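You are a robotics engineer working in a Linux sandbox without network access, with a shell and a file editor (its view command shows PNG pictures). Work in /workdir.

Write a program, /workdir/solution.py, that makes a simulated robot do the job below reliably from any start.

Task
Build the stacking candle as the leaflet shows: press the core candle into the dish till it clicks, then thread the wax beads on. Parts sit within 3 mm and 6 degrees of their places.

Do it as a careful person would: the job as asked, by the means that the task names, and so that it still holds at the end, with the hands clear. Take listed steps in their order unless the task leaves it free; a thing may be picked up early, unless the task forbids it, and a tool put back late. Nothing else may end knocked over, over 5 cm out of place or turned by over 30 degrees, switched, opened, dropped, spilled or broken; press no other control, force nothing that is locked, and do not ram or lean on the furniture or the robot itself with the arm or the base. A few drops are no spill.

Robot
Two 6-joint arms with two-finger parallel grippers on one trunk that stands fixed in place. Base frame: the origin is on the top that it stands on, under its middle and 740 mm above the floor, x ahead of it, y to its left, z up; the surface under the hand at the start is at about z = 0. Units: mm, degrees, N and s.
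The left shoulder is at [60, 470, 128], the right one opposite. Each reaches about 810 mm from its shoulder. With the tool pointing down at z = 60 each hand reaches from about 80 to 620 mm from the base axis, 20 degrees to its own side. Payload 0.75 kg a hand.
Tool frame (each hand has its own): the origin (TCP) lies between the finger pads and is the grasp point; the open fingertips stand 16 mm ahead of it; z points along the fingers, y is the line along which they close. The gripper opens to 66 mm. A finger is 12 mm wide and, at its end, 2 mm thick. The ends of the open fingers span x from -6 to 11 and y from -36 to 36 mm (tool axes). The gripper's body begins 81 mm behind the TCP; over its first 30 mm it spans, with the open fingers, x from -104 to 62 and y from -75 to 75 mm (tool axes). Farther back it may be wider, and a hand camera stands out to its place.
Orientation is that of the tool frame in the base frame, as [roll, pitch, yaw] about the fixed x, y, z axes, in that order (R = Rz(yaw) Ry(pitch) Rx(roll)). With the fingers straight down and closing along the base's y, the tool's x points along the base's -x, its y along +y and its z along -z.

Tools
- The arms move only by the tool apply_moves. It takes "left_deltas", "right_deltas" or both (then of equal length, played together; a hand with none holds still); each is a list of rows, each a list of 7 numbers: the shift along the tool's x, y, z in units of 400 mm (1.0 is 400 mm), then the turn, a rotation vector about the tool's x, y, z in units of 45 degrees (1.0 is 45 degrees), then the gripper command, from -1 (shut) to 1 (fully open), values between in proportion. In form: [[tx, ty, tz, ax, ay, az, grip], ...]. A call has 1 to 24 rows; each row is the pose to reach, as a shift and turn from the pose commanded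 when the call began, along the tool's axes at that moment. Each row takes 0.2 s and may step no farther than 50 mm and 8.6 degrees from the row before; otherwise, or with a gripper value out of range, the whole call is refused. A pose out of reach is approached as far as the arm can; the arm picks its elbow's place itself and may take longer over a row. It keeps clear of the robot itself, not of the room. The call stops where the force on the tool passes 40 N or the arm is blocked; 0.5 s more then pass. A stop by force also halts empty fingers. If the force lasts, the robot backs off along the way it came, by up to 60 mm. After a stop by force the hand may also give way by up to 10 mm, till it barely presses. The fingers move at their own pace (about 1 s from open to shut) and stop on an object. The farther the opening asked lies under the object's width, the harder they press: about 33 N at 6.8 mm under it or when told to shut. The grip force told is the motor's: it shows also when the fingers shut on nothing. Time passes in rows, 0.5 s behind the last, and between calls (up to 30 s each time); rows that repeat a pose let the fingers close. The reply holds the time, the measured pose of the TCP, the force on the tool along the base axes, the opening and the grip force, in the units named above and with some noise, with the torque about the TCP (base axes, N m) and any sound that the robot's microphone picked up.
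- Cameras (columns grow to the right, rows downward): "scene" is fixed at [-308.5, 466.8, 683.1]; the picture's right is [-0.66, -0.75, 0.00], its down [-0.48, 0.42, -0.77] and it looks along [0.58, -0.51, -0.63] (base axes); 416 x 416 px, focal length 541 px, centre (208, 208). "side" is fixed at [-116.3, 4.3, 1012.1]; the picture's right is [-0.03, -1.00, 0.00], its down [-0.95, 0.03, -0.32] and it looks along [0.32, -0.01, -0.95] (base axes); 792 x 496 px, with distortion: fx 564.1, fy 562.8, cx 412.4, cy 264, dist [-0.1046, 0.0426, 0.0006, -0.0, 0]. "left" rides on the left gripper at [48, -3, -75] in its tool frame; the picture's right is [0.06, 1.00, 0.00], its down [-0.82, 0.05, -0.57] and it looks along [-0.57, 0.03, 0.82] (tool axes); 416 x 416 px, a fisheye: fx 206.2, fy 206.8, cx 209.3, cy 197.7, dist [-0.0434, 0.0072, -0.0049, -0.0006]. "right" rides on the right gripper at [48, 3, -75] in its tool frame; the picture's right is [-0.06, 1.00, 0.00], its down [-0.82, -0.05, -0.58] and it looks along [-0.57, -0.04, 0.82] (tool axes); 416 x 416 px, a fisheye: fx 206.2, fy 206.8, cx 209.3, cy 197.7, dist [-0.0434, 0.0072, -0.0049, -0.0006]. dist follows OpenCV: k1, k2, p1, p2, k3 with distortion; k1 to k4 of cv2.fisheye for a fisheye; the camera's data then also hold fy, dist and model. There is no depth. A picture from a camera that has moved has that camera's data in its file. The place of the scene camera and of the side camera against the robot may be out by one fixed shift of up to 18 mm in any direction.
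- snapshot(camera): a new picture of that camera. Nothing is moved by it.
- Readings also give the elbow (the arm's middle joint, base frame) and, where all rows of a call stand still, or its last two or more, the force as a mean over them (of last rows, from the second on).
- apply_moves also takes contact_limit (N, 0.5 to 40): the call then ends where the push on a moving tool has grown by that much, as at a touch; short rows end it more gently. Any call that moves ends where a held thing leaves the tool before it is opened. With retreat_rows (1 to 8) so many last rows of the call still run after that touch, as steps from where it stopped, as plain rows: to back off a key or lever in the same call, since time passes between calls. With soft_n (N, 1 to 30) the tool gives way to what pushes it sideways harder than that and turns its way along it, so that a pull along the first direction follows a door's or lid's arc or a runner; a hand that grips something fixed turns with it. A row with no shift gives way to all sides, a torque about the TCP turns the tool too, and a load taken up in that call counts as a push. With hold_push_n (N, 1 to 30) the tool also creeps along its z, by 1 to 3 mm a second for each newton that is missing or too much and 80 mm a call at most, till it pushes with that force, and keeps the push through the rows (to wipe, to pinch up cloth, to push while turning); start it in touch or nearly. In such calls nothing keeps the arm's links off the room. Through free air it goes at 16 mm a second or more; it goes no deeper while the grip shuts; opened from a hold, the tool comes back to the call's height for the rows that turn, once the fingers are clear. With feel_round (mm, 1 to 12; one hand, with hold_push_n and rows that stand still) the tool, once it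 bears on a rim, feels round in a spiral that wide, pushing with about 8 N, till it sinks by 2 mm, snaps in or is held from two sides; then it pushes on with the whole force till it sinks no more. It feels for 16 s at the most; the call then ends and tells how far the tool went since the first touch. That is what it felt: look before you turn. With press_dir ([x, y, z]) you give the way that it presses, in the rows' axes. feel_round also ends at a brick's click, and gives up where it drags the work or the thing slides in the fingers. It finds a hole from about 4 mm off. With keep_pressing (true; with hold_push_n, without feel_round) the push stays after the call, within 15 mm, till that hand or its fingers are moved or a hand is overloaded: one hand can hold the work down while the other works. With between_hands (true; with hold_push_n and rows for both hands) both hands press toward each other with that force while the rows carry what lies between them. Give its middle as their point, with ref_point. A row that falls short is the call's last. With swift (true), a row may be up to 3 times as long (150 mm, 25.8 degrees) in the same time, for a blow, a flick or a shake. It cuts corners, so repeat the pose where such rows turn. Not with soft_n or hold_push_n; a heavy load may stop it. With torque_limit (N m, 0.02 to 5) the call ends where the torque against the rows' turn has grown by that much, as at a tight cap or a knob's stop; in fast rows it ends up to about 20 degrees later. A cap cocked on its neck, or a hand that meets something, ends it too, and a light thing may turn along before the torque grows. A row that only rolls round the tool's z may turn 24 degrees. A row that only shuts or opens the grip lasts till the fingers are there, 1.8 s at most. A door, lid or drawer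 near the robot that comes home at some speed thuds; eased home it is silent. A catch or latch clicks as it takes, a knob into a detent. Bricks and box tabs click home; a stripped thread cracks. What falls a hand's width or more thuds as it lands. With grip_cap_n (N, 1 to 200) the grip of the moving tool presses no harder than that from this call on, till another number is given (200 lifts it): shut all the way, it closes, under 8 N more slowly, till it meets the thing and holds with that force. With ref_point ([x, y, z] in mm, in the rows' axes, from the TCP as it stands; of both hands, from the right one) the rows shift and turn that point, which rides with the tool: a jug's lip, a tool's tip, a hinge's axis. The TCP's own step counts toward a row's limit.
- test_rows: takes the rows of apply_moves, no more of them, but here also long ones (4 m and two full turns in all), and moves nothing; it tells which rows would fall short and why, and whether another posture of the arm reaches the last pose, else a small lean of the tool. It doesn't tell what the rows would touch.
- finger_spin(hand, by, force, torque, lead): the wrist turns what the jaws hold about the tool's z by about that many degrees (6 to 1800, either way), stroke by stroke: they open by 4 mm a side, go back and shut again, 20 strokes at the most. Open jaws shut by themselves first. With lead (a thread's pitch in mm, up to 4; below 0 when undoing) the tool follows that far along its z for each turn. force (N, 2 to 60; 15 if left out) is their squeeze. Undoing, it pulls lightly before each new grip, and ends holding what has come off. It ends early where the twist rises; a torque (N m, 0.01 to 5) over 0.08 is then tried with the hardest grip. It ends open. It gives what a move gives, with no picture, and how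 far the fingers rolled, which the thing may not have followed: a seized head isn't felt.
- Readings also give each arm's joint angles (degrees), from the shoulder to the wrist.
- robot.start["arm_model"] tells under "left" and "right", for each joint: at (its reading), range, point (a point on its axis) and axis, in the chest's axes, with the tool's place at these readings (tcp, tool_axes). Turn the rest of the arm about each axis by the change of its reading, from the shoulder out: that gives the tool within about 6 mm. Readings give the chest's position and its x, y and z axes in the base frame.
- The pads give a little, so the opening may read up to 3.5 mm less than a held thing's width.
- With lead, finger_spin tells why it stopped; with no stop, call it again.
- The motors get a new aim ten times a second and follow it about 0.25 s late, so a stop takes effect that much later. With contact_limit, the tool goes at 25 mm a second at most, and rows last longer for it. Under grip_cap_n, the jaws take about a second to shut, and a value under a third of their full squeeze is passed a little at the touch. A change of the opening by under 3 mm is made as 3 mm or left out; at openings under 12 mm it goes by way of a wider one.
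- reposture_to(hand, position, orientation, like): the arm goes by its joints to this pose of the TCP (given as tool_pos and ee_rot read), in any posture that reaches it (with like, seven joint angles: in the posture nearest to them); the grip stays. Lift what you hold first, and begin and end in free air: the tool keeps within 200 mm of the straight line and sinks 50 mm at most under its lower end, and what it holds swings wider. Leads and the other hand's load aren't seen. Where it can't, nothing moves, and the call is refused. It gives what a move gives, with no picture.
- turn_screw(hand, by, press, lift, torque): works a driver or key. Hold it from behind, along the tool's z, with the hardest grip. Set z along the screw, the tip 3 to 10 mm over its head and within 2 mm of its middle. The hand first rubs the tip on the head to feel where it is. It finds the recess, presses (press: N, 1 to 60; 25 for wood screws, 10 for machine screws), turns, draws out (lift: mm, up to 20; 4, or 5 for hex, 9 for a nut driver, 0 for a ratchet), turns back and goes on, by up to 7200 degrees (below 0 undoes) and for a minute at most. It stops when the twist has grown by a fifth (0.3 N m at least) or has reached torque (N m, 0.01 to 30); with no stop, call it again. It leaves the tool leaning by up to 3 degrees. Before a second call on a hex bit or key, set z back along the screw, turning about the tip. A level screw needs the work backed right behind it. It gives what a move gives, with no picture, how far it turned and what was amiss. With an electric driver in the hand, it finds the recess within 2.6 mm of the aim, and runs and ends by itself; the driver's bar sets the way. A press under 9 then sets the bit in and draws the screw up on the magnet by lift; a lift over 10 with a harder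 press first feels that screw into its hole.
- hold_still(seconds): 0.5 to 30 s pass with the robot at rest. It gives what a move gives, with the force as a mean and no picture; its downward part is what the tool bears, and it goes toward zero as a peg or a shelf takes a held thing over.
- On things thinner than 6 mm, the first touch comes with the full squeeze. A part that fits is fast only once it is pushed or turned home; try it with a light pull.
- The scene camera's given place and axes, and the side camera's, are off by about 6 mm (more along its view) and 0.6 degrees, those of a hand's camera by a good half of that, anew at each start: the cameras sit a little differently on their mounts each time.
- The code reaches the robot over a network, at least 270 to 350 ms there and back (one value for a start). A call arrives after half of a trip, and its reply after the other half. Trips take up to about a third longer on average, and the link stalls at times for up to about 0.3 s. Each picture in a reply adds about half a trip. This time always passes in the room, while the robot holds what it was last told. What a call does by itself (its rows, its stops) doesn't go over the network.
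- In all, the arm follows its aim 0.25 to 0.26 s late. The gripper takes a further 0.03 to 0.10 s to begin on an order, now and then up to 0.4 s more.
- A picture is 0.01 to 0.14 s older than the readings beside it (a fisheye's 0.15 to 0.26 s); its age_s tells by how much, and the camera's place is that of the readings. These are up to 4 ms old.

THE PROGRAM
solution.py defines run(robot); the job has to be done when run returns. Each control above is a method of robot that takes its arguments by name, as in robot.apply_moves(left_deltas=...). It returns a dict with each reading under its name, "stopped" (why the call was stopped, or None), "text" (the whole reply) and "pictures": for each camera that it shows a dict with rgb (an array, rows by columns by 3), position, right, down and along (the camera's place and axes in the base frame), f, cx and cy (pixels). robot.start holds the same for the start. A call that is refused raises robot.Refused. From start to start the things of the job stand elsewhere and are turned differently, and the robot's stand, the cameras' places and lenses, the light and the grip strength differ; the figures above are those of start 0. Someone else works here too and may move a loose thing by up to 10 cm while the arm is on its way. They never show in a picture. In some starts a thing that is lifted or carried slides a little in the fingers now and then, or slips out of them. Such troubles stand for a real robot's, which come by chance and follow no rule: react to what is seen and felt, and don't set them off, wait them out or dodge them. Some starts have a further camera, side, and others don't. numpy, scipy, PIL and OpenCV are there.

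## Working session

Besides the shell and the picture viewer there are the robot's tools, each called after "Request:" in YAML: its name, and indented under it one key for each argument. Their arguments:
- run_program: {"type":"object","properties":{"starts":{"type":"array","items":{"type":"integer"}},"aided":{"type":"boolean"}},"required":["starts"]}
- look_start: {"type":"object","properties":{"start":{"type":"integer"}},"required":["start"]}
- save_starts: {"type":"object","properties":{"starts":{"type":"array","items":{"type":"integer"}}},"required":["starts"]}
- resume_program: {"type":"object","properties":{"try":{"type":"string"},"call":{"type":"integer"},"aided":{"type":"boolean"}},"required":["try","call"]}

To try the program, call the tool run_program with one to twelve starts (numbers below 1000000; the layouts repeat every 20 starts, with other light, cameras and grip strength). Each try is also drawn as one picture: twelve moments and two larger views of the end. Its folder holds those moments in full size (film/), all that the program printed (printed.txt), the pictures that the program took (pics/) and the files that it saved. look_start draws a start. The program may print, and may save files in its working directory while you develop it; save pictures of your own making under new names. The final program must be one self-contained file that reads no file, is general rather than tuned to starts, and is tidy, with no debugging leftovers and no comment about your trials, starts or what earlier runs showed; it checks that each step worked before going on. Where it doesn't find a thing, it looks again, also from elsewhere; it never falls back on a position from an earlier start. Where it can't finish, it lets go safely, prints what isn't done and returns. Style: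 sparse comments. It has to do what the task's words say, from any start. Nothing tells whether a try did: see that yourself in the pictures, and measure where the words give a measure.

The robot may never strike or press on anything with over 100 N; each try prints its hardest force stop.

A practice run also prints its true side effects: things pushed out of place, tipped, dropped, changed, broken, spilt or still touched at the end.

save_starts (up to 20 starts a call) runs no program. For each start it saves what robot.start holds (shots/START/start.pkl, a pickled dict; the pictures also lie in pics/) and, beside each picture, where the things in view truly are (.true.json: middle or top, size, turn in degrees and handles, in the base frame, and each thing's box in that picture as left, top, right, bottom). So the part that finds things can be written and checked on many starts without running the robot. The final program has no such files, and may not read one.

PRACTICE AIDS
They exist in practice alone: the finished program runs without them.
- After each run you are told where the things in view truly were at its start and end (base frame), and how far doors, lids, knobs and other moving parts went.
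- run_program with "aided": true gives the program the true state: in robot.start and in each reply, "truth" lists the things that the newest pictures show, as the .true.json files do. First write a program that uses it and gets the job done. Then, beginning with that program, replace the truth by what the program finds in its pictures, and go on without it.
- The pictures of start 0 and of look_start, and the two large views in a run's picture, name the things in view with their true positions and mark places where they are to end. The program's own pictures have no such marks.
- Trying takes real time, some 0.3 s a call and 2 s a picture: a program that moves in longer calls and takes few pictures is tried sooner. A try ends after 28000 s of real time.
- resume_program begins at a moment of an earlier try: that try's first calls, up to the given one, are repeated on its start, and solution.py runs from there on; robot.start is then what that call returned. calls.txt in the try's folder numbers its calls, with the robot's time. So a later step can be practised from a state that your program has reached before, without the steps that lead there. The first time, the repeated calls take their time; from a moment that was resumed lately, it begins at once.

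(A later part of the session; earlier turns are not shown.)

```bash
cd /workdir; sed -n 1,520p solution.py
```

```text
"""Builds the stacking candle: presses the core into the dish, then threads the seven beads on.

All places are measured with the hand cameras against the work board. Units: mm, degrees, N.
"""
from contextlib import suppress
from copy import copy

import cv2
import numpy as np
from scipy import ndimage
from scipy.optimize import least_squares
from scipy.sparse.csgraph import dijkstra
from scipy.spatial.transform import Rotation


class Trouble(Exception):
    """A step that did not work and may be tried again."""


class Defeat(Exception):
    """The job cannot be finished."""


MISHAPS = Trouble, ValueError, cv2.error


# ---------------------------------------------------------------- geometry

UP = np.array([0.0, 0.0, 1.0])
FLIP = np.diag([-1.0, 1.0, -1.0])


def norm(v):
    return np.linalg.norm(v, axis=-1)


def unit(v):
    return v / (norm(v)[..., None] + 1e-12)


def rot(vector):
    return Rotation.from_rotvec(vector, degrees=True).as_matrix()


def rotvec(R):
    return Rotation.from_matrix(R).as_rotvec(degrees=True)


def inv(R):
    return np.swapaxes(R, -1, -2)


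def spin(axis, angle):
    c, s = np.cos(np.radians(angle)), np.sin(np.radians(angle))
    i, j = (axis + 1) % 3, (axis + 2) % 3
    R = np.zeros(np.shape(angle) + (3, 3))
    R[..., axis, axis], R[..., i, i], R[..., j, j], R[..., j, i], R[..., i, j] = 1, c, c, s, -s
    return R


def aim(azimuth, tilt):
    """Tool orientation with the fingers raised by tilt from straight down toward azimuth."""
    return spin(2, azimuth) @ spin(1, -np.asarray(tilt)) @ FLIP


def heading(v):
    return np.degrees(np.arctan2(v[..., 1], v[..., 0]))


def angle(a, b):
    return np.degrees(np.arccos(np.clip((unit(a) * unit(b)).sum(-1), -1, 1)))


def swing(a, b):
    """The least rotation that takes direction a to direction b."""
    return rot(unit(np.cross(a, b) + [1e-9, 0, 0]) * angle(a, b)[..., None])


def alike(R, others, width):
    """How many of the other orientations are like each of these."""
    return sum(np.exp(-(norm(rotvec(R @ other.T)) / width) ** 2) for other in others)


def circle(n):
    t = np.arange(n) * 2 * np.pi / n
    return np.c_[np.cos(t), np.sin(t), 0 * t]


def grid(*axes):
    return np.stack(np.meshgrid(*axes, indexing='ij'), -1).astype(float)


def outside(*excess):
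    """Signed distance from a box or cylinder, given the excess over each of its half sizes."""
    excess = np.array(excess)
    return np.sqrt((excess.clip(0) ** 2).sum(0)) + excess.max(0).clip(None, 0)


# ---------------------------------------------------------------- the robot's build

UPPER, FORE, HAND, BEND = 305.86, 300.0, 199.74, 11.227
FLANGE = np.array([[0.0, 0, 1], [0, 1, 0], [-1, 0, 0]])
LIMITS = np.array([[-150, 150], [-60, 66], [20, 165], [-115, 115], [14, 118], [-165, 165.0]])
OPEN = 66.0
# Cuts through a finger: z, least and most x, inner and outer distance from its pad.
FINGER = np.array([[16, -2, 9, 0, 2], [8, -4, 10.5, 0, 5], [-2, -7, 12, 0, 9], [-13, -11, 14, 1.5, 13],
                   [-25, -15, 17, 3, 18], [-36, -19, 19, 4, 22], [-46, -22, 25, 5, 27], [-62, -25, 21, 6, 30]])
BODY = np.vstack([
    np.c_[grid([-10, 10], np.linspace(-62, 62, 7), [-86]).reshape(-1, 3), np.full(14, 17)],
    [[0, 0, -110, 38], [0, 24, -112, 30], [0, -24, -112, 30], [0, 0, -150, 34], [0, 0, -200, 38],
     [50, 0, -84, 17], [35, 0, -92, 16], [-50, 0, -128, 24]],
    np.c_[grid([-74, -92], [-10, 10], [-108, -124]).reshape(-1, 3), np.full(8, 14)]])


def finger_cuts(opening):
    """Corners of the cuts through both fingers, in the tool frame: (2, cuts, 4, 3)."""
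    z, x0, x1, y0, y1 = FINGER.T
    one = np.stack([np.c_[x, y + opening / 2, z] for x, y in ((x0, y0), (x1, y0), (x1, y1), (x0, y1))], 1)
    return np.array([one, one * [1, -1, 1]])


def forward(q, upper=UPPER, fore=FORE):
    """Tool place, tool axes and elbow place from the shoulder."""
    q = np.moveaxis(q, -1, 0)
    waist = spin(2, q[0])
    elbow = (waist @ spin(1, q[1] + BEND))[..., 2] * upper
    B = waist @ spin(1, q[1] + q[2] - 90)
    R = B @ spin(0, q[3]) @ spin(1, q[4]) @ spin(0, q[5]) @ FLANGE
    return elbow + B[..., 0] * fore + R[..., 2] * HAND, R, elbow


def inverse(p, R, upper=UPPER, fore=FORE):
    """Joint angles for a tool pose; the arm comes out stretched where it is out of reach."""
    w = p - R[..., 2] * HAND
    d = norm(w)
    slope = 90 - angle(w, UP)
    a, b = (np.degrees(np.arccos(np.clip((m * m + d * d - n * n) / (2 * m * d), -1, 1)))
            for m, n in ((upper, fore), (fore, upper)))
    waist, shoulder, elbow = heading(w), 90 - slope - a - BEND, a + b + BEND
    M = inv(spin(2, waist) @ spin(1, shoulder + elbow - 90)) @ R @ FLANGE.T
    wrist = np.degrees([np.arctan2(M[..., 1, 0], -M[..., 2, 0]), np.arccos(M[..., 0, 0].clip(-1, 1)),
                        np.arctan2(M[..., 0, 1], M[..., 0, 2])])
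    return np.stack([waist, shoulder, elbow, *wrist], -1)


# ---------------------------------------------------------------- pictures

def chroma(rgb):
    """Red and blue against green, as logarithms; these hardly change with shade."""
    a = np.log(rgb + 8)
    return a[..., [0, 2]] - a[..., [1]]


def ramp(x, low, high):
    return np.clip((x - low) / (high - low), 0, 1)


class View:
    """A hand camera's picture with the camera's pose (p, R) and the hand's pose in that camera's frame."""

    def __init__(self, picture, tool_p, tool_R, mount, opening):
        self.raw = self.rgb = picture['rgb'].astype(np.float32)
        self.focal = np.array([picture['f'], picture['fy']])
        self.centre = np.array([picture['cx'], picture['cy']])
        self.lens = np.r_[picture['dist'][::-1], 1]
        self.p, self.R, self.mount, self.board = tool_p, tool_R, mount, None
        height, width = self.raw.shape[:2]
        pixels = grid(range(height), range(width))[..., ::-1]
        past_palm = self.rays(pixels) @ self.R @ [0.14, 0, 1] > 0
        self.clear = (past_palm & (norm(pixels - [width / 2, height / 2]) < width / 2 - 5)).astype(np.uint8)
        for finger in self.project(self.p + finger_cuts(opening) @ self.R.T):
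            for cut in range(len(FINGER) - 1):
                self.hide(finger[cut:cut + 2].reshape(-1, 2))

    def hide(self, uv):
        cv2.fillConvexPoly(self.clear, cv2.convexHull(uv.round().astype(np.int32)), 0)

    def balance(self, gain):
        """Takes out the camera's colour cast; what is blown out stays so."""
        self.rgb = (self.raw * (gain + (1 - gain) * ramp(self.raw, 215, 253))).clip(0, 255).astype(np.float32)

    @property
    def eye(self):
        return self.p + self.R @ self.mount[0]

    def project(self, X):
        Y = (X - self.eye) @ (self.R @ self.mount[1])
        t = np.arctan2(norm(Y[..., :2]), Y[..., 2]).clip(0, 1.45)[..., None]
        return unit(Y[..., :2]) * t * np.polyval(self.lens, t * t) * self.focal + self.centre

    def rays(self, uv):
        x = (uv - self.centre) / self.focal
        t = d = norm(x)[..., None]
        for _ in range(4):
            t = d / np.polyval(self.lens, t * t)
        return np.concatenate([unit(x) * np.sin(t), np.cos(t)], -1) @ (self.R @ self.mount[1]).T

    def sample(self, uv):
        """Colours at these pixels, and whether they are in clear view."""
        flat = uv.reshape(len(uv), -1, 2).astype(np.float32)
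        return (cv2.remap(self.rgb, flat, None, cv2.INTER_LINEAR).reshape(uv.shape[:-1] + (3,)),
                cv2.remap(self.clear, flat, None, cv2.INTER_NEAREST).reshape(uv.shape[:-1]) > 0)

    def shows(self, X):
        """The share of these points that is in clear view."""
        return self.sample(self.project(X).reshape(1, -1, 2))[1].mean()

    def rim(self, X, along, outward):
        """Points of a sharp edge with their outward normals in the picture."""
        uv = self.project(X)
        normal = unit(self.project(X + along * 0.1) - uv)[:, ::-1] * [1, -1]
        return X, normal * np.sign(((self.project(X + outward * 0.1) - uv) * normal).sum(1))[:, None]

    def silhouette(self, corners):
        """Points of a small convex body's outline with their outward normals in the picture."""
        uv = self.project(corners)
        order = cv2.convexHull(uv.astype(np.float32), returnPoints=False).ravel()
        a, b = order, np.roll(order, -1)
        length = norm(uv[b] - uv[a])
        ends = np.cumsum(length)
        count = int(np.clip(ends[-1] / 3, 8, 60))
        at = (np.arange(count) + 0.5) / count * ends[-1]
        k = np.searchsorted(ends, at)
        X = corners[b[k]] + (corners[a[k]] - corners[b[k]]) * ((ends[k] - at) / length[k])[:, None]
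        return X, unit(uv[b[k]] - uv[a[k]])[:, ::-1] * [1, -1]


def ending(likeness):
    """The contrast of an edge at which a colour ends, from the colours inside and outside."""
    return lambda inner, outer: likeness(inner) - likeness(outer)


def darker(inner, outer):
    return 2 * np.log((outer.mean(-1) + 8) / (inner.mean(-1) + 8))


def any_step(inner, outer):
    step = norm(np.log((outer + 20) / (inner + 20)))
    return 0.75 * step / (step + 0.12)


def find_edges(view, X, normal, contrast, reach):
    """Seeks an edge along each normal: pixel offset, clarity, and whether X is in view."""
    s = np.arange(-reach - 3, reach + 3.1, 0.5)
    rgb, clear = view.sample(view.project(X)[:, None] + normal[:, None] * s[:, None])
    smooth = ndimage.uniform_filter1d(rgb, 3, axis=1)
    clear = ndimage.minimum_filter1d(clear, 9, axis=1)[:, 6:-6]
    if view.board:
        clear &= ~view.board.hides(X, view.eye)[:, None]
    fall = contrast(smooth[:, 3:-9], smooth[:, 9:-3]) * clear
    best = np.argmax(fall * (1 - 0.3 * np.abs(s[6:-6]) / reach), 1)
    rows = np.arange(len(X))
    near = rgb[rows[:, None], best[:, None] + np.arange(1, 12)]
    inner, outer = near[:, :2].mean(1, keepdims=True), near[:, -2:].mean(1, keepdims=True)
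    share = ((near - outer) * (inner - outer)).sum(-1) / (norm(inner - outer) ** 2 + 1)
    offset = s[best + 6] + (share.clip(0, 1).sum(1) - 5.5) / 2
    return offset, ramp(fall[rows, best], 0.15, 0.5), clear[:, clear.shape[1] // 2]


def fit(views, thing, spread, reaches, mover=None, swell=0.25):
    """Shifts and turns the thing, or the one view given as mover, till the outlines lie on the edges seen.

    Spread holds the doubt of the pose beforehand; a seventh unknown takes up the swelling of outlines by blur.
    Returns the share of the visible outline that is matched, the points matched and the information gained.
    """
    mover, sign = (thing, 1) if mover is None else (mover, -1)
    p0, R0 = mover.p, mover.R
    prior = np.diag(np.full(7, swell ** -2))
    prior[:6, :6] = np.linalg.inv(spread) if np.ndim(spread) == 2 else np.diag(np.array(spread, float) ** -2)
    for reach in reaches:
        rows = []
        for view in views:
            for X, normal, contrast in thing.outlines(view):
                steps = view.project(X[:, None] + 0.01 * np.eye(3)) - view.project(X)[:, None]
                slope = sign * 100 * (steps * normal[:, None]).sum(-1)
                rows.append((np.c_[slope, np.radians(np.cross(X - mover.p, slope)), np.ones(len(X))],
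                             *find_edges(view, X, normal, contrast, reach)))
        J, offset, clarity, visible = (np.concatenate(r) for r in zip(*rows))
        moved, step = np.r_[mover.p - p0, rotvec(mover.R @ R0.T), 0], np.zeros(7)
        for scale in np.geomspace(reach * 0.7, max(reach / 8, 0.9), 7):
            weight = clarity / (1 + ((offset - J @ step) / scale) ** 2) ** 2 / max(scale, 1.2) ** 2
            gained = J.T @ (J * weight[:, None])
            step = np.linalg.solve(gained + prior, J.T @ (weight * offset) - prior @ moved)
        mover.p, mover.R = mover.p + step[:3], rot(step[3:6]) @ mover.R
    matched = (clarity * visible / (1 + (offset - J @ step) ** 4)).sum()
    gained = gained[:6, :6] - np.outer(gained[6, :6], gained[6, :6]) / (gained + prior)[6, 6]
    return matched / max(visible.sum(), 10), matched, gained


def best_fit(thing, fits):
    """Leaves the thing in the pose that explains most, of (share, matched, trust, p, R). Returns its match."""
    share, matched, _, thing.p, thing.R = max(fits, key=lambda f: f[0] * f[1] * f[2])
    return share * min(matched / 14, 1)


class Fingertips:
    """The black tips of the open fingers, which show how the camera sits on the hand."""

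    def __init__(self, view):
        self.p, self.R = view.p, view.R

    def likeness(self, rgb):
        return ramp(np.log(rgb.max(-1) + 8), 5.1, 4.0)

    def outlines(self, view):
        t = np.linspace(0.15, 0.9, 8)[:, None]
        for side in (1, -1):
            top, low = np.array([9, 33, 16]), np.array([-1.4, 33, 16])
            for a, b, outward in ((top, low, [0, -1, 0]), (top + [0, 0.5, 0], top + [3.2, 9, -18], [1, 0, 0]),
                                  (low, low + [-6, 1.6, -18], [0, -1, 0])):
                X, along, outward = ((v * np.array([1, side, 1])) @ self.R.T for v in (a + (b - a) * t, b - a, outward))
                yield *view.rim(self.p + X, along, outward), ending(self.likeness)


class Board:
    """The work board: it fixes the frame that everything is measured in."""
    HALF, TOP, TINT = np.array([140.0, 275.0]), 11.0, np.array([-0.03, -0.15])

    def __init__(self, x, y, yaw):
        self.p, self.R = np.array([x, y, self.TOP]), spin(2, yaw)

    def border(self):
        X, outward = [], []
        for k, sign in ((0, 1), (0, -1), (1, 1), (1, -1)):
            t = np.arange(6 - self.HALF[1 - k], self.HALF[1 - k] - 5, 7)
            X.append(np.eye(3)[k] * sign * self.HALF[k] + np.eye(3)[1 - k] * t[:, None])
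            outward.append(np.tile(np.eye(3)[k] * sign, (len(t), 1)))
        return self.p + np.vstack(X) @ self.R.T, np.vstack(outward) @ self.R.T

    def likeness(self, rgb):
        lit = ramp(rgb.max(-1), 25, 45) * ramp(rgb.max(-1), 253, 235)
        return ramp(norm((chroma(rgb) - self.TINT) * [1, 0.6]), 0.19, 0.05) * lit

    def outlines(self, view):
        X, outward = self.border()
        yield *view.rim(X, np.cross(UP, outward), outward), ending(self.likeness)

    def beyond(self, X):
        """How far points lie outside the board's outline, seen from above."""
        return outside(*np.moveaxis(np.abs((X - self.p) @ self.R)[..., :2] - self.HALF, -1, 0))

    def distance(self, X):
        return np.minimum(X[..., 2], outside(self.beyond(X), X[..., 2] - self.TOP))

    def hides(self, X, eye):
        rise = (self.TOP - X[:, 2:]) / (eye[2] - X[:, 2:])
        return (X[:, 2] < self.TOP - 1) & (self.beyond(X + (eye - X) * rise) < 2.5)

    def gain(self, view):
        """The white balance that gives the board its true tint in this view."""
        X = self.p + grid(range(-120, 121, 12), range(-252, 253, 12), [0]).reshape(-1, 3) @ self.R.T
        rgb, clear = view.sample(view.project(X))
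        rgb = rgb[clear & (rgb.max(1) > 50) & (rgb.max(1) < 240)]
        if len(rgb) < 100:
            return None
        red, blue = np.exp(1.06 * (self.TINT - np.median(chroma(rgb), 0)))
        return np.array([red, 1, blue])

    @classmethod
    def seek(cls, view):
        """The board as it appears in one view: green inside its outline and wood outside."""
        cell, low = 4, np.array([-100, -560])
        cells = grid(range(low[0], 720, cell), range(low[1], 560, cell), [cls.TOP])[:, :, 0]
        rgb, clear = view.sample(view.project(cells))
        clear = (clear & (rgb.max(-1) > 40)).astype(np.float32)
        warmth = chroma(rgb) @ [1, -0.3] + 0.15 * ramp(rgb.max(-1), 235, 253)
        warmth = np.clip(warmth - np.median(warmth[clear > 0]), -0.3, 0.3) * clear
        known = ndimage.gaussian_filter(clear, 2.5)
        warmth = np.where(known > 0.5, ndimage.gaussian_filter(warmth, 2.5) / (known + 1e-6), np.nan)
        places, best = grid(range(160, 440, 8), range(-150, 150, 8)).reshape(-1, 1, 2), (0, None)
        for yaw in range(-24, 25, 2):
            X, outward = cls(0, 0, yaw).border()
            inner, outer = (warmth[tuple(((places + (X + d * outward)[::2, :2] - low) / cell).astype(int).T)]
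                            for d in (-20, 20))
            score = np.nansum(np.minimum(outer - inner, 0.2) - 0.04, 0)
            if score.max() > best[0]:
                best = score.max(), cls(*places[score.argmax(), 0], yaw)
        return best[1] if best[0] > 2 else None


# ---------------------------------------------------------------- the parts

def tint(hue, width, weak, strong):
    """Likeness to a colour, given by its direction in chroma and the strength from which it counts."""
    def likeness(rgb):
        c = chroma(rgb)
        off = np.abs((heading(c) - hue + 180) % 360 - 180)
        return ramp(off, width * 1.5, width * 0.7) * ramp(norm(c), weak, strong) * ramp(rgb.max(-1), 12, 26)
    return likeness


def pale(centre):
    """Likeness to a light wax in full light."""
    return lambda rgb: ramp(np.log(rgb.min(-1) + 1), 4.4, 5.5) * ramp(norm(chroma(rgb) - centre), 0.25, 0.1)


def waxy(rgb):
    """Whether a colour may be a light wax, in any light."""
    return ramp(norm(chroma(rgb) - [0.04, -0.15]), 0.5, 0.3) * ramp(rgb.max(-1), 45, 80)


BRASS, SLATE, WOOD = tint(-77, 14, 0.5, 1.0), tint(145, 55, 0.02, 0.12), tint(-64, 14, 0.12, 0.24)


class Part:
    """A solid about its z axis: a profile of (z, radius), round, fluted or with flat sides."""
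    BORE = 7.3
    # How far it may shift and turn between the pads, along the tool's axes, and how far its outline may swell.
    PLAY, SWELL = np.array([3, 0.7, 3, 1.5, 4, 1.5]), 0.25

    def __init__(self, name, likeness, profile, sides=0, flutes=0, grip=0.0, light=False, tumbled=False):
        self.name, self.likeness, self.sides, self.flutes, self.light = name, likeness, sides, flutes, light
        self.grip, self.profile = grip, np.array(profile, float)
        self.ring = circle(24)
        if sides:
            self.ring /= np.cos(np.radians((np.arange(24) * 15 + 180 / sides) % (360 / sides) - 180 / sides))[:, None]
        self.corners = self.solid(self.profile)
        self.half, self.width = self.profile[-1, 0], 2 * self.profile[:, 1].max()
        self.radius = norm(self.corners[:, :2]).max()
        self.reversible = np.allclose(self.profile[:, 1], self.profile[::-1, 1])
        self.p, self.R, self.twist = None, np.eye(3), 0.0
        self.lost, self.tumbled, self.searches = False, tumbled, 0

    @property
    def standing(self):
        return abs(self.R[2, 2]) > 0.6

    def solid(self, profile):
        return np.vstack([self.ring * r + z * UP for z, r in profile])

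    def placed(self, X):
        return self.p + X @ self.R.T

    def attitudes(self):
        """A spread of the ways that it may be turned: standing or leaning, and if it has tumbled, any way."""
        tilts = [0, 17, 35] + [60, 85] * self.tumbled + [110, 145, 180] * (self.tumbled and not self.reversible)
        turns = np.arange(3) * 120 / self.sides if self.sides else [0]
        return [rot(axis * tilt) @ spin(2, turn) for tilt in tilts for turn in turns
                for axis in circle(int(13 * np.sin(np.radians(tilt))) + 1 + 2 * (tilt % 180 > 0))]

    def grips(self, tilt):
        """Where the pads may take it: how far along its axis, how much higher, and at what cost."""
        return np.array([(self.grip, up, up / 5) for up in np.arange(0, 8, 1.25)])

    def edge(self, view, z, radius, count):
        ring = circle(count)
        return view.rim(self.placed(ring * radius + z * UP), np.cross(UP, ring) @ self.R.T, ring @ self.R.T)

    def contrast(self, inner, outer):
        fall = self.likeness(inner) - self.likeness(outer)
        return 0.4 * fall.clip(0) + waxy(inner) * any_step(inner, outer) if self.light else fall

    def outlines(self, view):
        X, normal = view.silhouette(self.placed(self.corners))
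        eye = (view.eye - self.p) @ self.R
        face, slant = np.sign(eye[2]) * self.half, (abs(eye[2]) - self.half) / norm(eye)
        glaring = (np.abs((X - self.p) @ self.R[:, 2] - face) < 0.5) & (0 < slant < 0.5)
        for some, contrast in ((~glaring, self.contrast), (glaring, any_step)):
            if some.any():
                yield X[some], normal[some], contrast
        if slant > 0.07:
            yield *self.edge(view, face, self.BORE, 18), darker

    def stands_out(self, view):
        """How surely the outline is filled with the part's colour, rather than made up of other edges."""
        middle = view.project(self.p)
        spokes = view.project(view.silhouette(self.placed(self.corners))[0]) - middle
        rgb, clear = view.sample(middle + spokes * np.array([0.6, 0.8, 1.25, 1.5])[:, None, None])
        inner, outer = (self.likeness(rgb) * clear).reshape(2, -1).sum(1) / (clear.reshape(2, -1).sum(1) + 0.1)
        return ramp(inner - 0.7 * outer, 0.05, 0.2)

    def find_flutes(self, view):
        """Turns the part about its axis till the waves in its outline put a groove on its x axis."""
        X, normal = view.silhouette(self.placed(self.corners))
        offset, clarity, _ = find_edges(view, X, normal, self.contrast, 4)
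        dent = (ndimage.median_filter(offset, 5, mode='wrap') - offset).clip(-1.5, 1.5) * clarity
        wave = dent @ np.exp(1j * self.flutes * np.radians(heading((X - self.p) @ self.R)))
        if abs(wave) > 3.5:
            self.R = self.R @ spin(2, np.angle(wave, deg=True) / self.flutes)

    def distance(self, X):
        Y = (X - self.p) @ self.R
        return outside(norm(Y[..., :2]) - self.radius, np.abs(Y[..., 2]) - self.half)

    def roof(self, X):
        return (norm((X - self.p)[..., :2]) < self.radius) * (self.p[2] + self.half)

    def balls(self):
        """Spheres (x, y, z, radius) that fill the part, in its own frame."""
        r = min(self.half, self.radius)
        return np.c_[circle(8) * (self.radius - r), np.full(8, r + 2)]

    def skin(self):
        ends = [(z, r * share) for z, r in self.profile[[0, -1]] for share in (0.25, 0.5, 0.75)]
        sides = [a + (b - a) * t for a, b in zip(self.profile, self.profile[1:]) for t in (0.33, 0.67)]
        return np.vstack([self.corners, self.solid(ends + sides)])


class Core(Part):
    """The core candle; `sunk` is the length of its foot that is hidden."""
    SHOULDER = 94.0
    PLAY, SWELL = np.array([0.7, 0.7, 0.7, 1, 0.7, 1]), 2.0

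    def __init__(self):
        super().__init__('core candle', pale([0.04, -0.15]), [(-102.5, 6), (85, 6), (94, 1.5), (102.5, 1)], light=True)
        self.sunk = 0.0

    def attitudes(self):
        return [] if self.standing else [self.R, self.R @ FLIP]

    def grips(self, tilt):
        in_view = 79 / abs(np.sin(np.radians(tilt))) - self.half  # the camera has to see the foot
        return np.array([(in_view + more, up, more / 20 + up / 5) for more in (0, 10, 20, 30, 50)
                         for up in ([0] if self.standing else [0, 1.5, 3, 4])])

    def outlines(self, view):
        cuts = np.linspace(self.sunk - self.half, 70, 5)
        for k, (a, b) in enumerate(zip(cuts, [*cuts[1:], np.inf])):
            profile = [(a, 6), (b, 6)] if k < 4 else [(a, 6), *self.profile[1:3]]
            X, normal = view.silhouette(self.placed(self.solid(profile)))
```

Request:
run_program:
  starts: [21000,22001,23002,24003,25004,26005,27006,28007,29008,30009]

```text
start 21000: the program ran to its end; ended at 899 s after 387 calls; force stops 0; side effects: none; picture: runs/035_start21000/film.png
truly, at the start (base frame, mm): candle dish middle [296.0, 50.0, 26.0], turned -97.0 degrees; pink fluted bead middle [371.0, -245.0, 20.0], turned -133.0 degrees; yellow hexagon bead middle [252.0, -121.0, 21.0], turned -3.0 degrees; green ball bead middle [170.0, 33.0, 29.0], turned 17.0 degrees; white disc bead middle [162.0, 257.0, 14.0], turned -56.0 degrees; purple square bead middle [207.0, -237.0, 13.0], turned -10.0 degrees; orange disc bead middle [280.0, 248.0, 19.0], turned -170.0 degrees; blue cone bead middle [409.0, -60.0, 25.0], turned -139.0 degrees; core candle middle [381.0, 171.0, 113.0], turned -97.0 degrees; grooved post middle [408.0,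 -395.0, 81.0], turned -90.0 degrees; grooved post middle [348.0, -395.0, 81.0], turned -90.0 degrees; grooved post middle [288.0, -395.0, 81.0], turned -90.0 degrees; lantern roof middle [368.0, -520.0, 40.0], turned -90.0 degrees; grooved post middle [228.0, -395.0, 81.0], turned -90.0 degrees; beeswax candle middle [233.0, -480.0, 43.0], turned -90.0 degrees; candle cup middle [233.0, -570.0, 24.0], turned -90.0 degrees
truly, at the end (base frame, mm): candle dish middle [296.0, 51.0, 26.0], turned -97.0 degrees; pink fluted bead middle [295.0, 51.0, 53.0], turned 15.0 degrees; yellow hexagon bead middle [295.0, 51.0, 75.0], turned 84.0 degrees; green ball bead middle [295.0, 51.0, 102.0], turned -48.0 degrees; white disc bead middle [296.0, 50.0, 128.0], turned -160.0 degrees; purple square bead middle [297.0, 50.0, 149.0], turned 83.0 degrees; orange disc bead middle [295.0, 51.0, 170.0], turned 130.0 degrees; blue cone bead middle [296.0, 52.0, 192.0], turned -86.0 degrees; core candle middle [296.0, 51.0, 126.0], turned -147.0 degrees; grooved post middle [348.0, -395.0, 81.0], turned -90.0 degrees; grooved post middle [288.0, -395.0, 81.0], turned -90.0 degrees; grooved post middle [408.0, -395.0, 81.0], turned -90.0 degrees; grooved post middle [228.0, -395.0, 81.0], turned -90.0 degrees; beeswax candle middle [233.0, -480.0, 43.0], turned -90.0 degrees; lantern roof middle [368.0, -520.0, 40.0], turned -90.0 degrees; candle cup middle [233.0, -570.0, 24.0], turned -90.0 degrees
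Mishap: the pink fluted bead left the fingers.
Mishap: the white disc bead left the fingers.
The stacking candle is built.

start 22001: the program ran to its end; ended at 606 s after 281 calls; force stops 0; side effects: none; picture: runs/035_start22001/film.png
truly, at the start (base frame, mm): candle dish middle [300.0, -41.0, 26.0], turned -89.0 degrees; pink fluted bead middle [382.0, -304.0, 23.0], turned 34.0 degrees; yellow hexagon bead middle [209.0, 299.0, 10.0], turned -140.0 degrees; green ball bead middle [180.0, -171.0, 29.0], turned -106.0 degrees; white disc bead middle [318.0, 263.0, 8.0], turned -179.0 degrees; purple square bead middle [299.0, -218.0, 24.0], turned 107.0 degrees; orange disc bead middle [154.0, -29.0, 17.0], turned 47.0 degrees; blue cone bead middle [299.0, 153.0, 25.0], turned -24.0 degrees; core candle middle [368.0, 90.0, 113.0], turned -89.0 degrees; stacking candle work board middle [300.0, -41.0, 17.0], turned -89.0 degrees; stacking candle leaflet middle [569.0, 56.0, 133.0], turned -92.0 degrees; grooved post middle [288.0, -395.0, 81.0], turned -90.0 degrees; grooved post middle [348.0, -395.0, 81.0], turned -90.0 degrees; grooved post middle [228.0, -395.0, 81.0], turned -90.0 degrees; grooved post middle [408.0, -395.0, 81.0], turned -90.0 degrees
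truly, at the end (base frame, mm): candle dish middle [299.0, -41.0, 26.0], turned -89.0 degrees; pink fluted bead middle [299.0, -41.0, 53.0], turned 135.0 degrees; yellow hexagon bead middle [299.0, -41.0, 75.0], turned 90.0 degrees; green ball bead middle [299.0, -41.0, 102.0], turned -72.0 degrees; white disc bead middle [299.0, -41.0, 128.0], turned 41.0 degrees; purple square bead middle [300.0, -40.0, 149.0], turned -89.0 degrees; orange disc bead middle [299.0, -40.0, 170.0], turned -100.0 degrees; blue cone bead middle [300.0, -41.0, 192.0], turned -105.0 degrees; core candle middle [299.0, -41.0, 126.0], turned -133.0 degrees; grooved post middle [348.0, -395.0, 81.0], turned -90.0 degrees; grooved post middle [288.0, -395.0, 81.0], turned -90.0 degrees; grooved post middle [408.0, -395.0, 81.0], turned -90.0 degrees; grooved post middle [228.0, -395.0, 81.0], turned -90.0 degrees; beeswax candle middle [233.0, -480.0, 43.0], turned -90.0 degrees; lantern roof middle [368.0, -520.0, 40.0], turned -90.0 degrees; candle cup middle [233.0, -570.0, 24.0], turned -90.0 degrees
The stacking candle is built.

start 23002: the program ran to its end; ended at 632 s after 305 calls; force stops 0; side effects: none; picture: runs/035_start23002/film.png
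truly, at the start (base frame, mm): candle dish middle [355.0, -31.0, 26.0], turned -90.0 degrees; pink fluted bead middle [482.0, -313.0, 21.0], turned 103.0 degrees; yellow hexagon bead middle [432.0, 196.0, 21.0], turned 37.0 degrees; green ball bead middle [453.0, -141.0, 29.0], turned -71.0 degrees; white disc bead middle [197.0, 149.0, 14.0], turned -21.0 degrees; purple square bead middle [323.0, -221.0, 24.0], turned -161.0 degrees; orange disc bead middle [380.0, 292.0, 8.0], turned -56.0 degrees; blue cone bead middle [190.0, -198.0, 14.0], turned -18.0 degrees; core candle middle [425.0, 99.0, 113.0], turned -90.0 degrees; stacking candle work board middle [355.0, -31.0, 17.0], turned -90.0 degrees; stacking candle leaflet middle [630.0, -29.0, 133.0], turned -90.0 degrees; grooved post middle [338.0, -395.0, 81.0], turned -90.0 degrees; grooved post middle [398.0, -395.0, 81.0], turned -90.0 degrees; grooved post middle [278.0, -395.0, 81.0], turned -90.0 degrees; grooved post middle [458.0, -395.0, 81.0], turned -90.0 degrees
truly, at the end (base frame, mm): candle dish middle [354.0, -31.0, 26.0], turned -90.0 degrees; pink fluted bead middle [354.0, -32.0, 53.0], turned 157.0 degrees; yellow hexagon bead middle [354.0, -32.0, 75.0], turned -30.0 degrees; green ball bead middle [353.0, -32.0, 102.0], turned -51.0 degrees; white disc bead middle [354.0, -32.0, 128.0], turned 61.0 degrees; purple square bead middle [354.0, -31.0, 149.0], turned 0.0 degrees; orange disc bead middle [354.0, -31.0, 170.0], turned 170.0 degrees; blue cone bead middle [355.0, -32.0, 192.0], turned 25.0 degrees; core candle middle [354.0, -31.0, 126.0], turned -128.0 degrees; grooved post middle [338.0, -395.0, 81.0], turned -90.0 degrees; grooved post middle [398.0, -395.0, 81.0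], turned -90.0 degrees; grooved post middle [278.0, -395.0, 81.0], turned -90.0 degrees; grooved post middle [458.0, -395.0, 81.0], turned -90.0 degrees; beeswax candle middle [283.0, -480.0, 43.0], turned -90.0 degrees; lantern roof middle [418.0, -520.0, 40.0], turned -90.0 degrees; candle cup middle [283.0, -570.0, 24.0], turned -90.0 degrees
The stacking candle is built.

start 24003: the program ran to its end; ended at 674 s after 317 calls; force stops 0; side effects: none; picture: runs/035_start24003/film.png
truly, at the start (base frame, mm): candle dish middle [279.0, 30.0, 26.0], turned -86.0 degrees; pink fluted bead middle [254.0, -265.0, 18.0], turned 16.0 degrees; yellow hexagon bead middle [135.0, -47.0, 18.0], turned -62.0 degrees; green ball bead middle [254.0, 164.0, 29.0], turned -65.0 degrees; white disc bead middle [340.0, 325.0, 15.0], turned -175.0 degrees; purple square bead middle [219.0, -110.0, 24.0], turned -167.0 degrees; orange disc bead middle [140.0, 142.0, 19.0], turned -141.0 degrees; blue cone bead middle [382.0, 78.0, 25.0], turned -39.0 degrees; core candle middle [339.0, 165.0, 113.0], turned -86.0 degrees; stacking candle work board middle [279.0, 30.0, 17.0], turned -86.0 degrees; stacking candle leaflet middle [568.0, -48.0, 133.0], turned -88.0 degrees; grooved post middle [288.0, -395.0, 81.0], turned -90.0 degrees; grooved post middle [348.0, -395.0, 81.0], turned -90.0 degrees; grooved post middle [228.0, -395.0, 81.0], turned -90.0 degrees; grooved post middle [408.0, -395.0, 81.0], turned -90.0 degrees
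truly, at the end (base frame, mm): candle dish middle [279.0, 32.0, 26.0], turned -86.0 degrees; pink fluted bead middle [279.0, 33.0, 53.0], turned -151.0 degrees; yellow hexagon bead middle [278.0, 33.0, 75.0], turned -148.0 degrees; green ball bead middle [278.0, 32.0, 102.0], turned -107.0 degrees; white disc bead middle [279.0, 31.0, 128.0], turned -21.0 degrees; purple square bead middle [278.0, 33.0, 149.0], turned -86.0 degrees; orange disc bead middle [278.0, 32.0, 170.0], turned -17.0 degrees; blue cone bead middle [279.0, 33.0, 192.0], turned 16.0 degrees; core candle middle [279.0, 32.0, 126.0], turned -135.0 degrees; grooved post middle [348.0, -395.0, 81.0], turned -90.0 degrees; grooved post middle [288.0, -395.0, 81.0], turned -90.0 degrees; grooved post middle [408.0, -395.0, 81.0], turned -90.0 degrees; grooved post middle [228.0, -395.0, 81.0], turned -90.0 degrees; beeswax candle middle [233.0, -480.0, 43.0], turned -90.0 degrees; lantern roof middle [368.0, -520.0, 40.0], turned -90.0 degrees; candle cup middle [233.0, -570.0, 24.0], turned -90.0 degrees
The stacking candle is built.

start 25004: the program ran to its end; ended at 658 s after 299 calls; force stops 0; side effects: none; picture: runs/035_start25004/film.png
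truly, at the start (base frame, mm): candle dish middle [284.0, 12.0, 26.0], turned -84.0 degrees; pink fluted bead middle [275.0, -155.0, 23.0], turned 27.0 degrees; yellow hexagon bead middle [136.0, -199.0, 10.0], turned -72.0 degrees; green ball bead middle [395.0, -126.0, 29.0], turned -118.0 degrees; white disc bead middle [300.0, 258.0, 19.0], turned -74.0 degrees; purple square bead middle [285.0, -228.0, 24.0], turned 99.0 degrees; orange disc bead middle [149.0, 55.0, 19.0], turned -127.0 degrees; blue cone bead middle [177.0, -57.0, 25.0], turned -112.0 degrees; core candle middle [339.0, 149.0, 113.0], turned -84.0 degrees; stacking candle work board middle [284.0, 12.0, 17.0], turned -84.0 degrees; stacking candle leaflet middle [578.0, -15.0, 133.0], turned -89.0 degrees; grooved post middle [348.0, -395.0, 81.0], turned -90.0 degrees; grooved post middle [288.0, -395.0, 81.0], turned -90.0 degrees; grooved post middle [408.0, -395.0, 81.0], turned -90.0 degrees; grooved post middle [228.0, -395.0, 81.0], turned -90.0 degrees
truly, at the end (base frame, mm): candle dish middle [284.0, 12.0, 26.0], turned -84.0 degrees; pink fluted bead middle [284.0, 12.0, 53.0], turned 95.0 degrees; yellow hexagon bead middle [284.0, 12.0, 75.0], turned -24.0 degrees; green ball bead middle [283.0, 11.0, 102.0], turned -149.0 degrees; white disc bead middle [283.0, 11.0, 128.0], turned 141.0 degrees; purple square bead middle [283.0, 12.0, 149.0], turned -84.0 degrees; orange disc bead middle [283.0, 12.0, 170.0], turned -38.0 degrees; blue cone bead middle [284.0, 11.0, 192.0], turned 171.0 degrees; core candle middle [284.0, 12.0, 126.0], turned -126.0 degrees; grooved post middle [348.0, -395.0, 81.0], turned -90.0 degrees; grooved post middle [288.0, -395.0, 81.0],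 turned -90.0 degrees; grooved post middle [408.0, -395.0, 81.0], turned -90.0 degrees; grooved post middle [228.0, -395.0, 81.0], turned -90.0 degrees; beeswax candle middle [233.0, -480.0, 43.0], turned -90.0 degrees; lantern roof middle [368.0, -520.0, 40.0], turned -90.0 degrees; candle cup middle [233.0, -570.0, 24.0], turned -90.0 degrees
The stacking candle is built.

start 26005: the program ran to its end; ended at 660 s after 302 calls; force stops 0; side effects: none; picture: runs/035_start26005/film.png
truly, at the start (base frame, mm): candle dish middle [276.0, -50.0, 26.0], turned -93.0 degrees; pink fluted bead middle [352.0, -230.0, 23.0], turned -7.0 degrees; yellow hexagon bead middle [344.0, 244.0, 16.0], turned 93.0 degrees; green ball bead middle [107.0, -197.0, 18.0], turned -36.0 degrees; white disc bead middle [259.0, 309.0, 8.0], turned 100.0 degrees; purple square bead middle [343.0, -320.0, 24.0], turned -22.0 degrees; orange disc bead middle [299.0, 111.0, 19.0], turned 46.0 degrees; blue cone bead middle [425.0, -322.0, 14.0], turned -85.0 degrees; core candle middle [352.0, 77.0, 113.0], turned -93.0 degrees; stacking candle work board middle [276.0, -50.0, 17.0], turned -93.0 degrees; stacking candle leaflet middle [575.0, -23.0, 133.0], turned -89.0 degrees; grooved post middle [288.0, -395.0, 81.0], turned -90.0 degrees; grooved post middle [348.0, -395.0, 81.0], turned -90.0 degrees; grooved post middle [228.0, -395.0, 81.0], turned -90.0 degrees; grooved post middle [408.0, -395.0, 81.0], turned -90.0 degrees
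truly, at the end (base frame, mm): candle dish middle [276.0, -50.0, 26.0], turned -93.0 degrees; pink fluted bead middle [277.0, -50.0, 53.0], turned -91.0 degrees; yellow hexagon bead middle [276.0, -49.0, 75.0], turned -34.0 degrees; green ball bead middle [276.0, -50.0, 102.0], turned 167.0 degrees; white disc bead middle [276.0, -50.0, 128.0], turned -69.0 degrees; purple square bead middle [277.0, -50.0, 149.0], turned -2.0 degrees; orange disc bead middle [276.0, -49.0, 170.0], turned -9.0 degrees; blue cone bead middle [277.0, -49.0, 192.0], turned -43.0 degrees; core candle middle [276.0, -50.0, 126.0], turned -135.0 degrees; grooved post middle [348.0, -395.0, 81.0], turned -90.0 degrees; grooved post middle [288.0, -395.0, 81.0], turned -90.0 degrees; grooved post middle [408.0, -395.0, 81.0], turned -90.0 degrees; grooved post middle [228.0, -395.0, 81.0], turned -90.0 degrees; beeswax candle middle [233.0, -480.0, 43.0], turned -90.0 degrees; lantern roof middle [368.0, -520.0, 40.0], turned -90.0 degrees; candle cup middle [233.0, -570.0, 24.0], turned -90.0 degrees
The stacking candle is built.

start 27006: the program ran to its end; ended at 634 s after 294 calls; force stops 0; side effects: none; picture: runs/035_start27006/film.png
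truly, at the start (base frame, mm): candle dish middle [273.0, 43.0, 26.0], turned -82.0 degrees; pink fluted bead middle [322.0, -155.0, 23.0], turned 103.0 degrees; yellow hexagon bead middle [256.0, 272.0, 21.0], turned -12.0 degrees; green ball bead middle [139.0, -170.0, 18.0], turned -97.0 degrees; white disc bead middle [338.0, 363.0, 8.0], turned 55.0 degrees; purple square bead middle [278.0, -249.0, 20.0], turned 28.0 degrees; orange disc bead middle [179.0, 292.0, 19.0], turned 77.0 degrees; blue cone bead middle [403.0, -40.0, 25.0], turned 84.0 degrees; core candle middle [325.0, 181.0, 113.0], turned -82.0 degrees; grooved post middle [408.0, -345.0, 81.0], turned -90.0 degrees; grooved post middle [348.0, -345.0, 81.0], turned -90.0 degrees; lantern roof middle [368.0, -470.0, 40.0], turned -90.0 degrees; grooved post middle [288.0, -345.0, 81.0], turned -90.0 degrees; beeswax candle middle [233.0, -430.0, 43.0], turned -90.0 degrees; grooved post middle [228.0, -345.0, 81.0], turned -90.0 degrees; candle cup middle [233.0, -520.0, 24.0], turned -90.0 degrees
truly, at the end (base frame, mm): candle dish middle [273.0, 42.0, 26.0], turned -82.0 degrees; pink fluted bead middle [273.0, 42.0, 53.0], turned -125.0 degrees; yellow hexagon bead middle [273.0, 42.0, 75.0], turned -82.0 degrees; green ball bead middle [273.0, 43.0, 102.0], turned 123.0 degrees; white disc bead middle [273.0, 42.0, 128.0], turned -132.0 degrees; purple square bead middle [273.0, 43.0, 149.0], turned -172.0 degrees; orange disc bead middle [272.0, 42.0, 170.0], turned 1.0 degrees; blue cone bead middle [273.0, 42.0, 192.0], turned 123.0 degrees; core candle middle [273.0, 42.0, 126.0], turned -127.0 degrees; grooved post middle [348.0, -345.0, 81.0], turned -90.0 degrees; grooved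 post middle [288.0, -345.0, 81.0], turned -90.0 degrees; grooved post middle [408.0, -345.0, 81.0], turned -90.0 degrees; grooved post middle [228.0, -345.0, 81.0], turned -90.0 degrees; beeswax candle middle [233.0, -430.0, 43.0], turned -90.0 degrees; lantern roof middle [368.0, -470.0, 40.0], turned -90.0 degrees; candle cup middle [233.0, -520.0, 24.0], turned -90.0 degrees
The stacking candle is built.

start 28007: the program ran to its end; ended at 657 s after 304 calls; force stops 0; side effects: none; picture: runs/035_start28007/film.png
truly, at the start (base frame, mm): candle dish middle [238.0, -13.0, 26.0], turned -94.0 degrees; pink fluted bead middle [377.0, -296.0, 18.0], turned 126.0 degrees; yellow hexagon bead middle [104.0, 69.0, 21.0], turned -170.0 degrees; green ball bead middle [15.0, -187.0, 18.0], turned 28.0 degrees; white disc bead middle [303.0, 234.0, 19.0], turned -83.0 degrees; purple square bead middle [97.0, -73.0, 24.0], turned -29.0 degrees; orange disc bead middle [174.0, 158.0, 19.0], turned -144.0 degrees; blue cone bead middle [352.0, 67.0, 25.0], turned 72.0 degrees; core candle middle [317.0, 112.0, 113.0], turned -94.0 degrees; stacking candle work board middle [238.0, -13.0, 17.0], turned -94.0 degrees; stacking candle leaflet middle [551.0, -70.0, 133.0], turned -94.0 degrees; grooved post middle [288.0, -395.0, 81.0], turned -90.0 degrees; grooved post middle [348.0, -395.0, 81.0], turned -90.0 degrees; grooved post middle [228.0, -395.0, 81.0], turned -90.0 degrees; grooved post middle [408.0, -395.0, 81.0], turned -90.0 degrees
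truly, at the end (base frame, mm): candle dish middle [237.0, -12.0, 26.0], turned -94.0 degrees; pink fluted bead middle [237.0, -13.0, 53.0], turned -94.0 degrees; yellow hexagon bead middle [237.0, -13.0, 75.0], turned -34.0 degrees; green ball bead middle [238.0, -12.0, 102.0], turned -62.0 degrees; white disc bead middle [237.0, -13.0, 128.0], turned 129.0 degrees; purple square bead middle [237.0, -12.0, 149.0], turned -95.0 degrees; orange disc bead middle [237.0, -12.0, 170.0], turned -22.0 degrees; blue cone bead middle [237.0, -12.0, 192.0], turned 36.0 degrees; core candle middle [237.0, -12.0, 126.0], turned 143.0 degrees; grooved post middle [348.0, -395.0, 81.0], turned -90.0 degrees; grooved post middle [288.0, -395.0, 81.0], turned -90.0 degrees; grooved post middle [408.0, -395.0, 81.0], turned -90.0 degrees; grooved post middle [228.0, -395.0, 81.0], turned -90.0 degrees; beeswax candle middle [233.0, -480.0, 43.0], turned -90.0 degrees; lantern roof middle [368.0, -520.0, 40.0], turned -90.0 degrees; candle cup middle [233.0, -570.0, 24.0], turned -90.0 degrees
The stacking candle is built.

start 29008: the program ran to its end; ended at 611 s after 289 calls; force stops 0; side effects: none; picture: runs/035_start29008/film.png
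truly, at the start (base frame, mm): candle dish middle [296.0, 41.0, 26.0], turned -93.0 degrees; pink fluted bead middle [310.0, -252.0, 19.0], turned -173.0 degrees; yellow hexagon bead middle [238.0, 343.0, 16.0], turned 93.0 degrees; green ball bead middle [268.0, -109.0, 29.0], turned -159.0 degrees; white disc bead middle [413.0, 63.0, 19.0], turned 165.0 degrees; purple square bead middle [231.0, -248.0, 19.0], turned -152.0 degrees; orange disc bead middle [341.0, 261.0, 19.0], turned 148.0 degrees; blue cone bead middle [418.0, -125.0, 25.0], turned -45.0 degrees; core candle middle [372.0, 168.0, 113.0], turned -93.0 degrees; stacking candle work board middle [296.0, 41.0, 17.0], turned -93.0 degrees; stacking candle leaflet middle [575.0, 7.0, 133.0], turned -88.0 degrees; grooved post middle [288.0, -345.0, 81.0], turned -90.0 degrees; grooved post middle [348.0, -345.0, 81.0], turned -90.0 degrees; grooved post middle [228.0, -345.0, 81.0], turned -90.0 degrees; grooved post middle [408.0, -345.0, 81.0], turned -90.0 degrees
truly, at the end (base frame, mm): candle dish middle [296.0, 41.0, 26.0], turned -93.0 degrees; pink fluted bead middle [296.0, 42.0, 53.0], turned -44.0 degrees; yellow hexagon bead middle [296.0, 41.0, 75.0], turned -91.0 degrees; green ball bead middle [296.0, 40.0, 102.0], turned -117.0 degrees; white disc bead middle [295.0, 41.0, 128.0], turned 135.0 degrees; purple square bead middle [296.0, 42.0, 149.0], turned -3.0 degrees; orange disc bead middle [295.0, 41.0, 170.0], turned 95.0 degrees; blue cone bead middle [297.0, 41.0, 192.0], turned 25.0 degrees; core candle middle [296.0, 41.0, 126.0], turned -144.0 degrees; grooved post middle [348.0, -345.0, 81.0], turned -90.0 degrees; grooved post middle [288.0, -345.0, 81.0], turned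 -90.0 degrees; grooved post middle [408.0, -345.0, 81.0], turned -90.0 degrees; grooved post middle [228.0, -345.0, 81.0], turned -90.0 degrees; beeswax candle middle [233.0, -430.0, 43.0], turned -90.0 degrees; lantern roof middle [368.0, -470.0, 40.0], turned -90.0 degrees; candle cup middle [233.0, -520.0, 24.0], turned -90.0 degrees
The stacking candle is built.

start 30009: the program ran to its end; ended at 653 s after 290 calls; force stops 0; side effects: none; picture: runs/035_start30009/film.png
truly, at the start (base frame, mm): candle dish middle [261.0, -33.0, 26.0], turned -88.0 degrees; pink fluted bead middle [347.0, -227.0, 23.0], turned 133.0 degrees; yellow hexagon bead middle [105.0, 153.0, 18.0], turned -79.0 degrees; green ball bead middle [227.0, -208.0, 29.0], turned 127.0 degrees; white disc bead middle [239.0, 182.0, 19.0], turned 25.0 degrees; purple square bead middle [105.0, -211.0, 19.0], turned -59.0 degrees; orange disc bead middle [283.0, 71.0, 19.0], turned 97.0 degrees; blue cone bead middle [418.0, -318.0, 20.0], turned 54.0 degrees; core candle middle [327.0, 99.0, 113.0], turned -88.0 degrees; stacking candle work board middle [261.0, -33.0, 17.0], turned -88.0 degrees; stacking candle leaflet middle [565.0, 52.0, 133.0], turned -86.0 degrees; grooved post middle [288.0, -395.0, 81.0], turned -90.0 degrees; grooved post middle [228.0, -395.0, 81.0], turned -90.0 degrees; grooved post middle [348.0, -395.0, 81.0], turned -90.0 degrees; grooved post middle [408.0, -395.0, 81.0], turned -90.0 degrees
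truly, at the end (base frame, mm): candle dish middle [260.0, -33.0, 26.0], turned -88.0 degrees; pink fluted bead middle [260.0, -33.0, 53.0], turned -159.0 degrees; yellow hexagon bead middle [260.0, -33.0, 75.0], turned 90.0 degrees; green ball bead middle [261.0, -33.0, 102.0], turned 174.0 degrees; white disc bead middle [260.0, -33.0, 128.0], turned -86.0 degrees; purple square bead middle [261.0, -32.0, 149.0], turned 93.0 degrees; orange disc bead middle [260.0, -33.0, 170.0], turned 165.0 degrees; blue cone bead middle [260.0, -33.0, 192.0], turned -140.0 degrees; core candle middle [260.0, -33.0, 126.0], turned -126.0 degrees; grooved post middle [348.0, -395.0, 81.0], turned -90.0 degrees; grooved post middle [288.0, -395.0, 81.0], turned -90.0 degrees; grooved post middle [408.0, -395.0, 81.0], turned -90.0 degrees; grooved post middle [228.0, -395.0, 81.0], turned -90.0 degrees; beeswax candle middle [233.0, -480.0, 43.0], turned -90.0 degrees; lantern roof middle [368.0, -520.0, 40.0], turned -90.0 degrees; candle cup middle [233.0, -570.0, 24.0], turned -90.0 degrees
The stacking candle is built.
```

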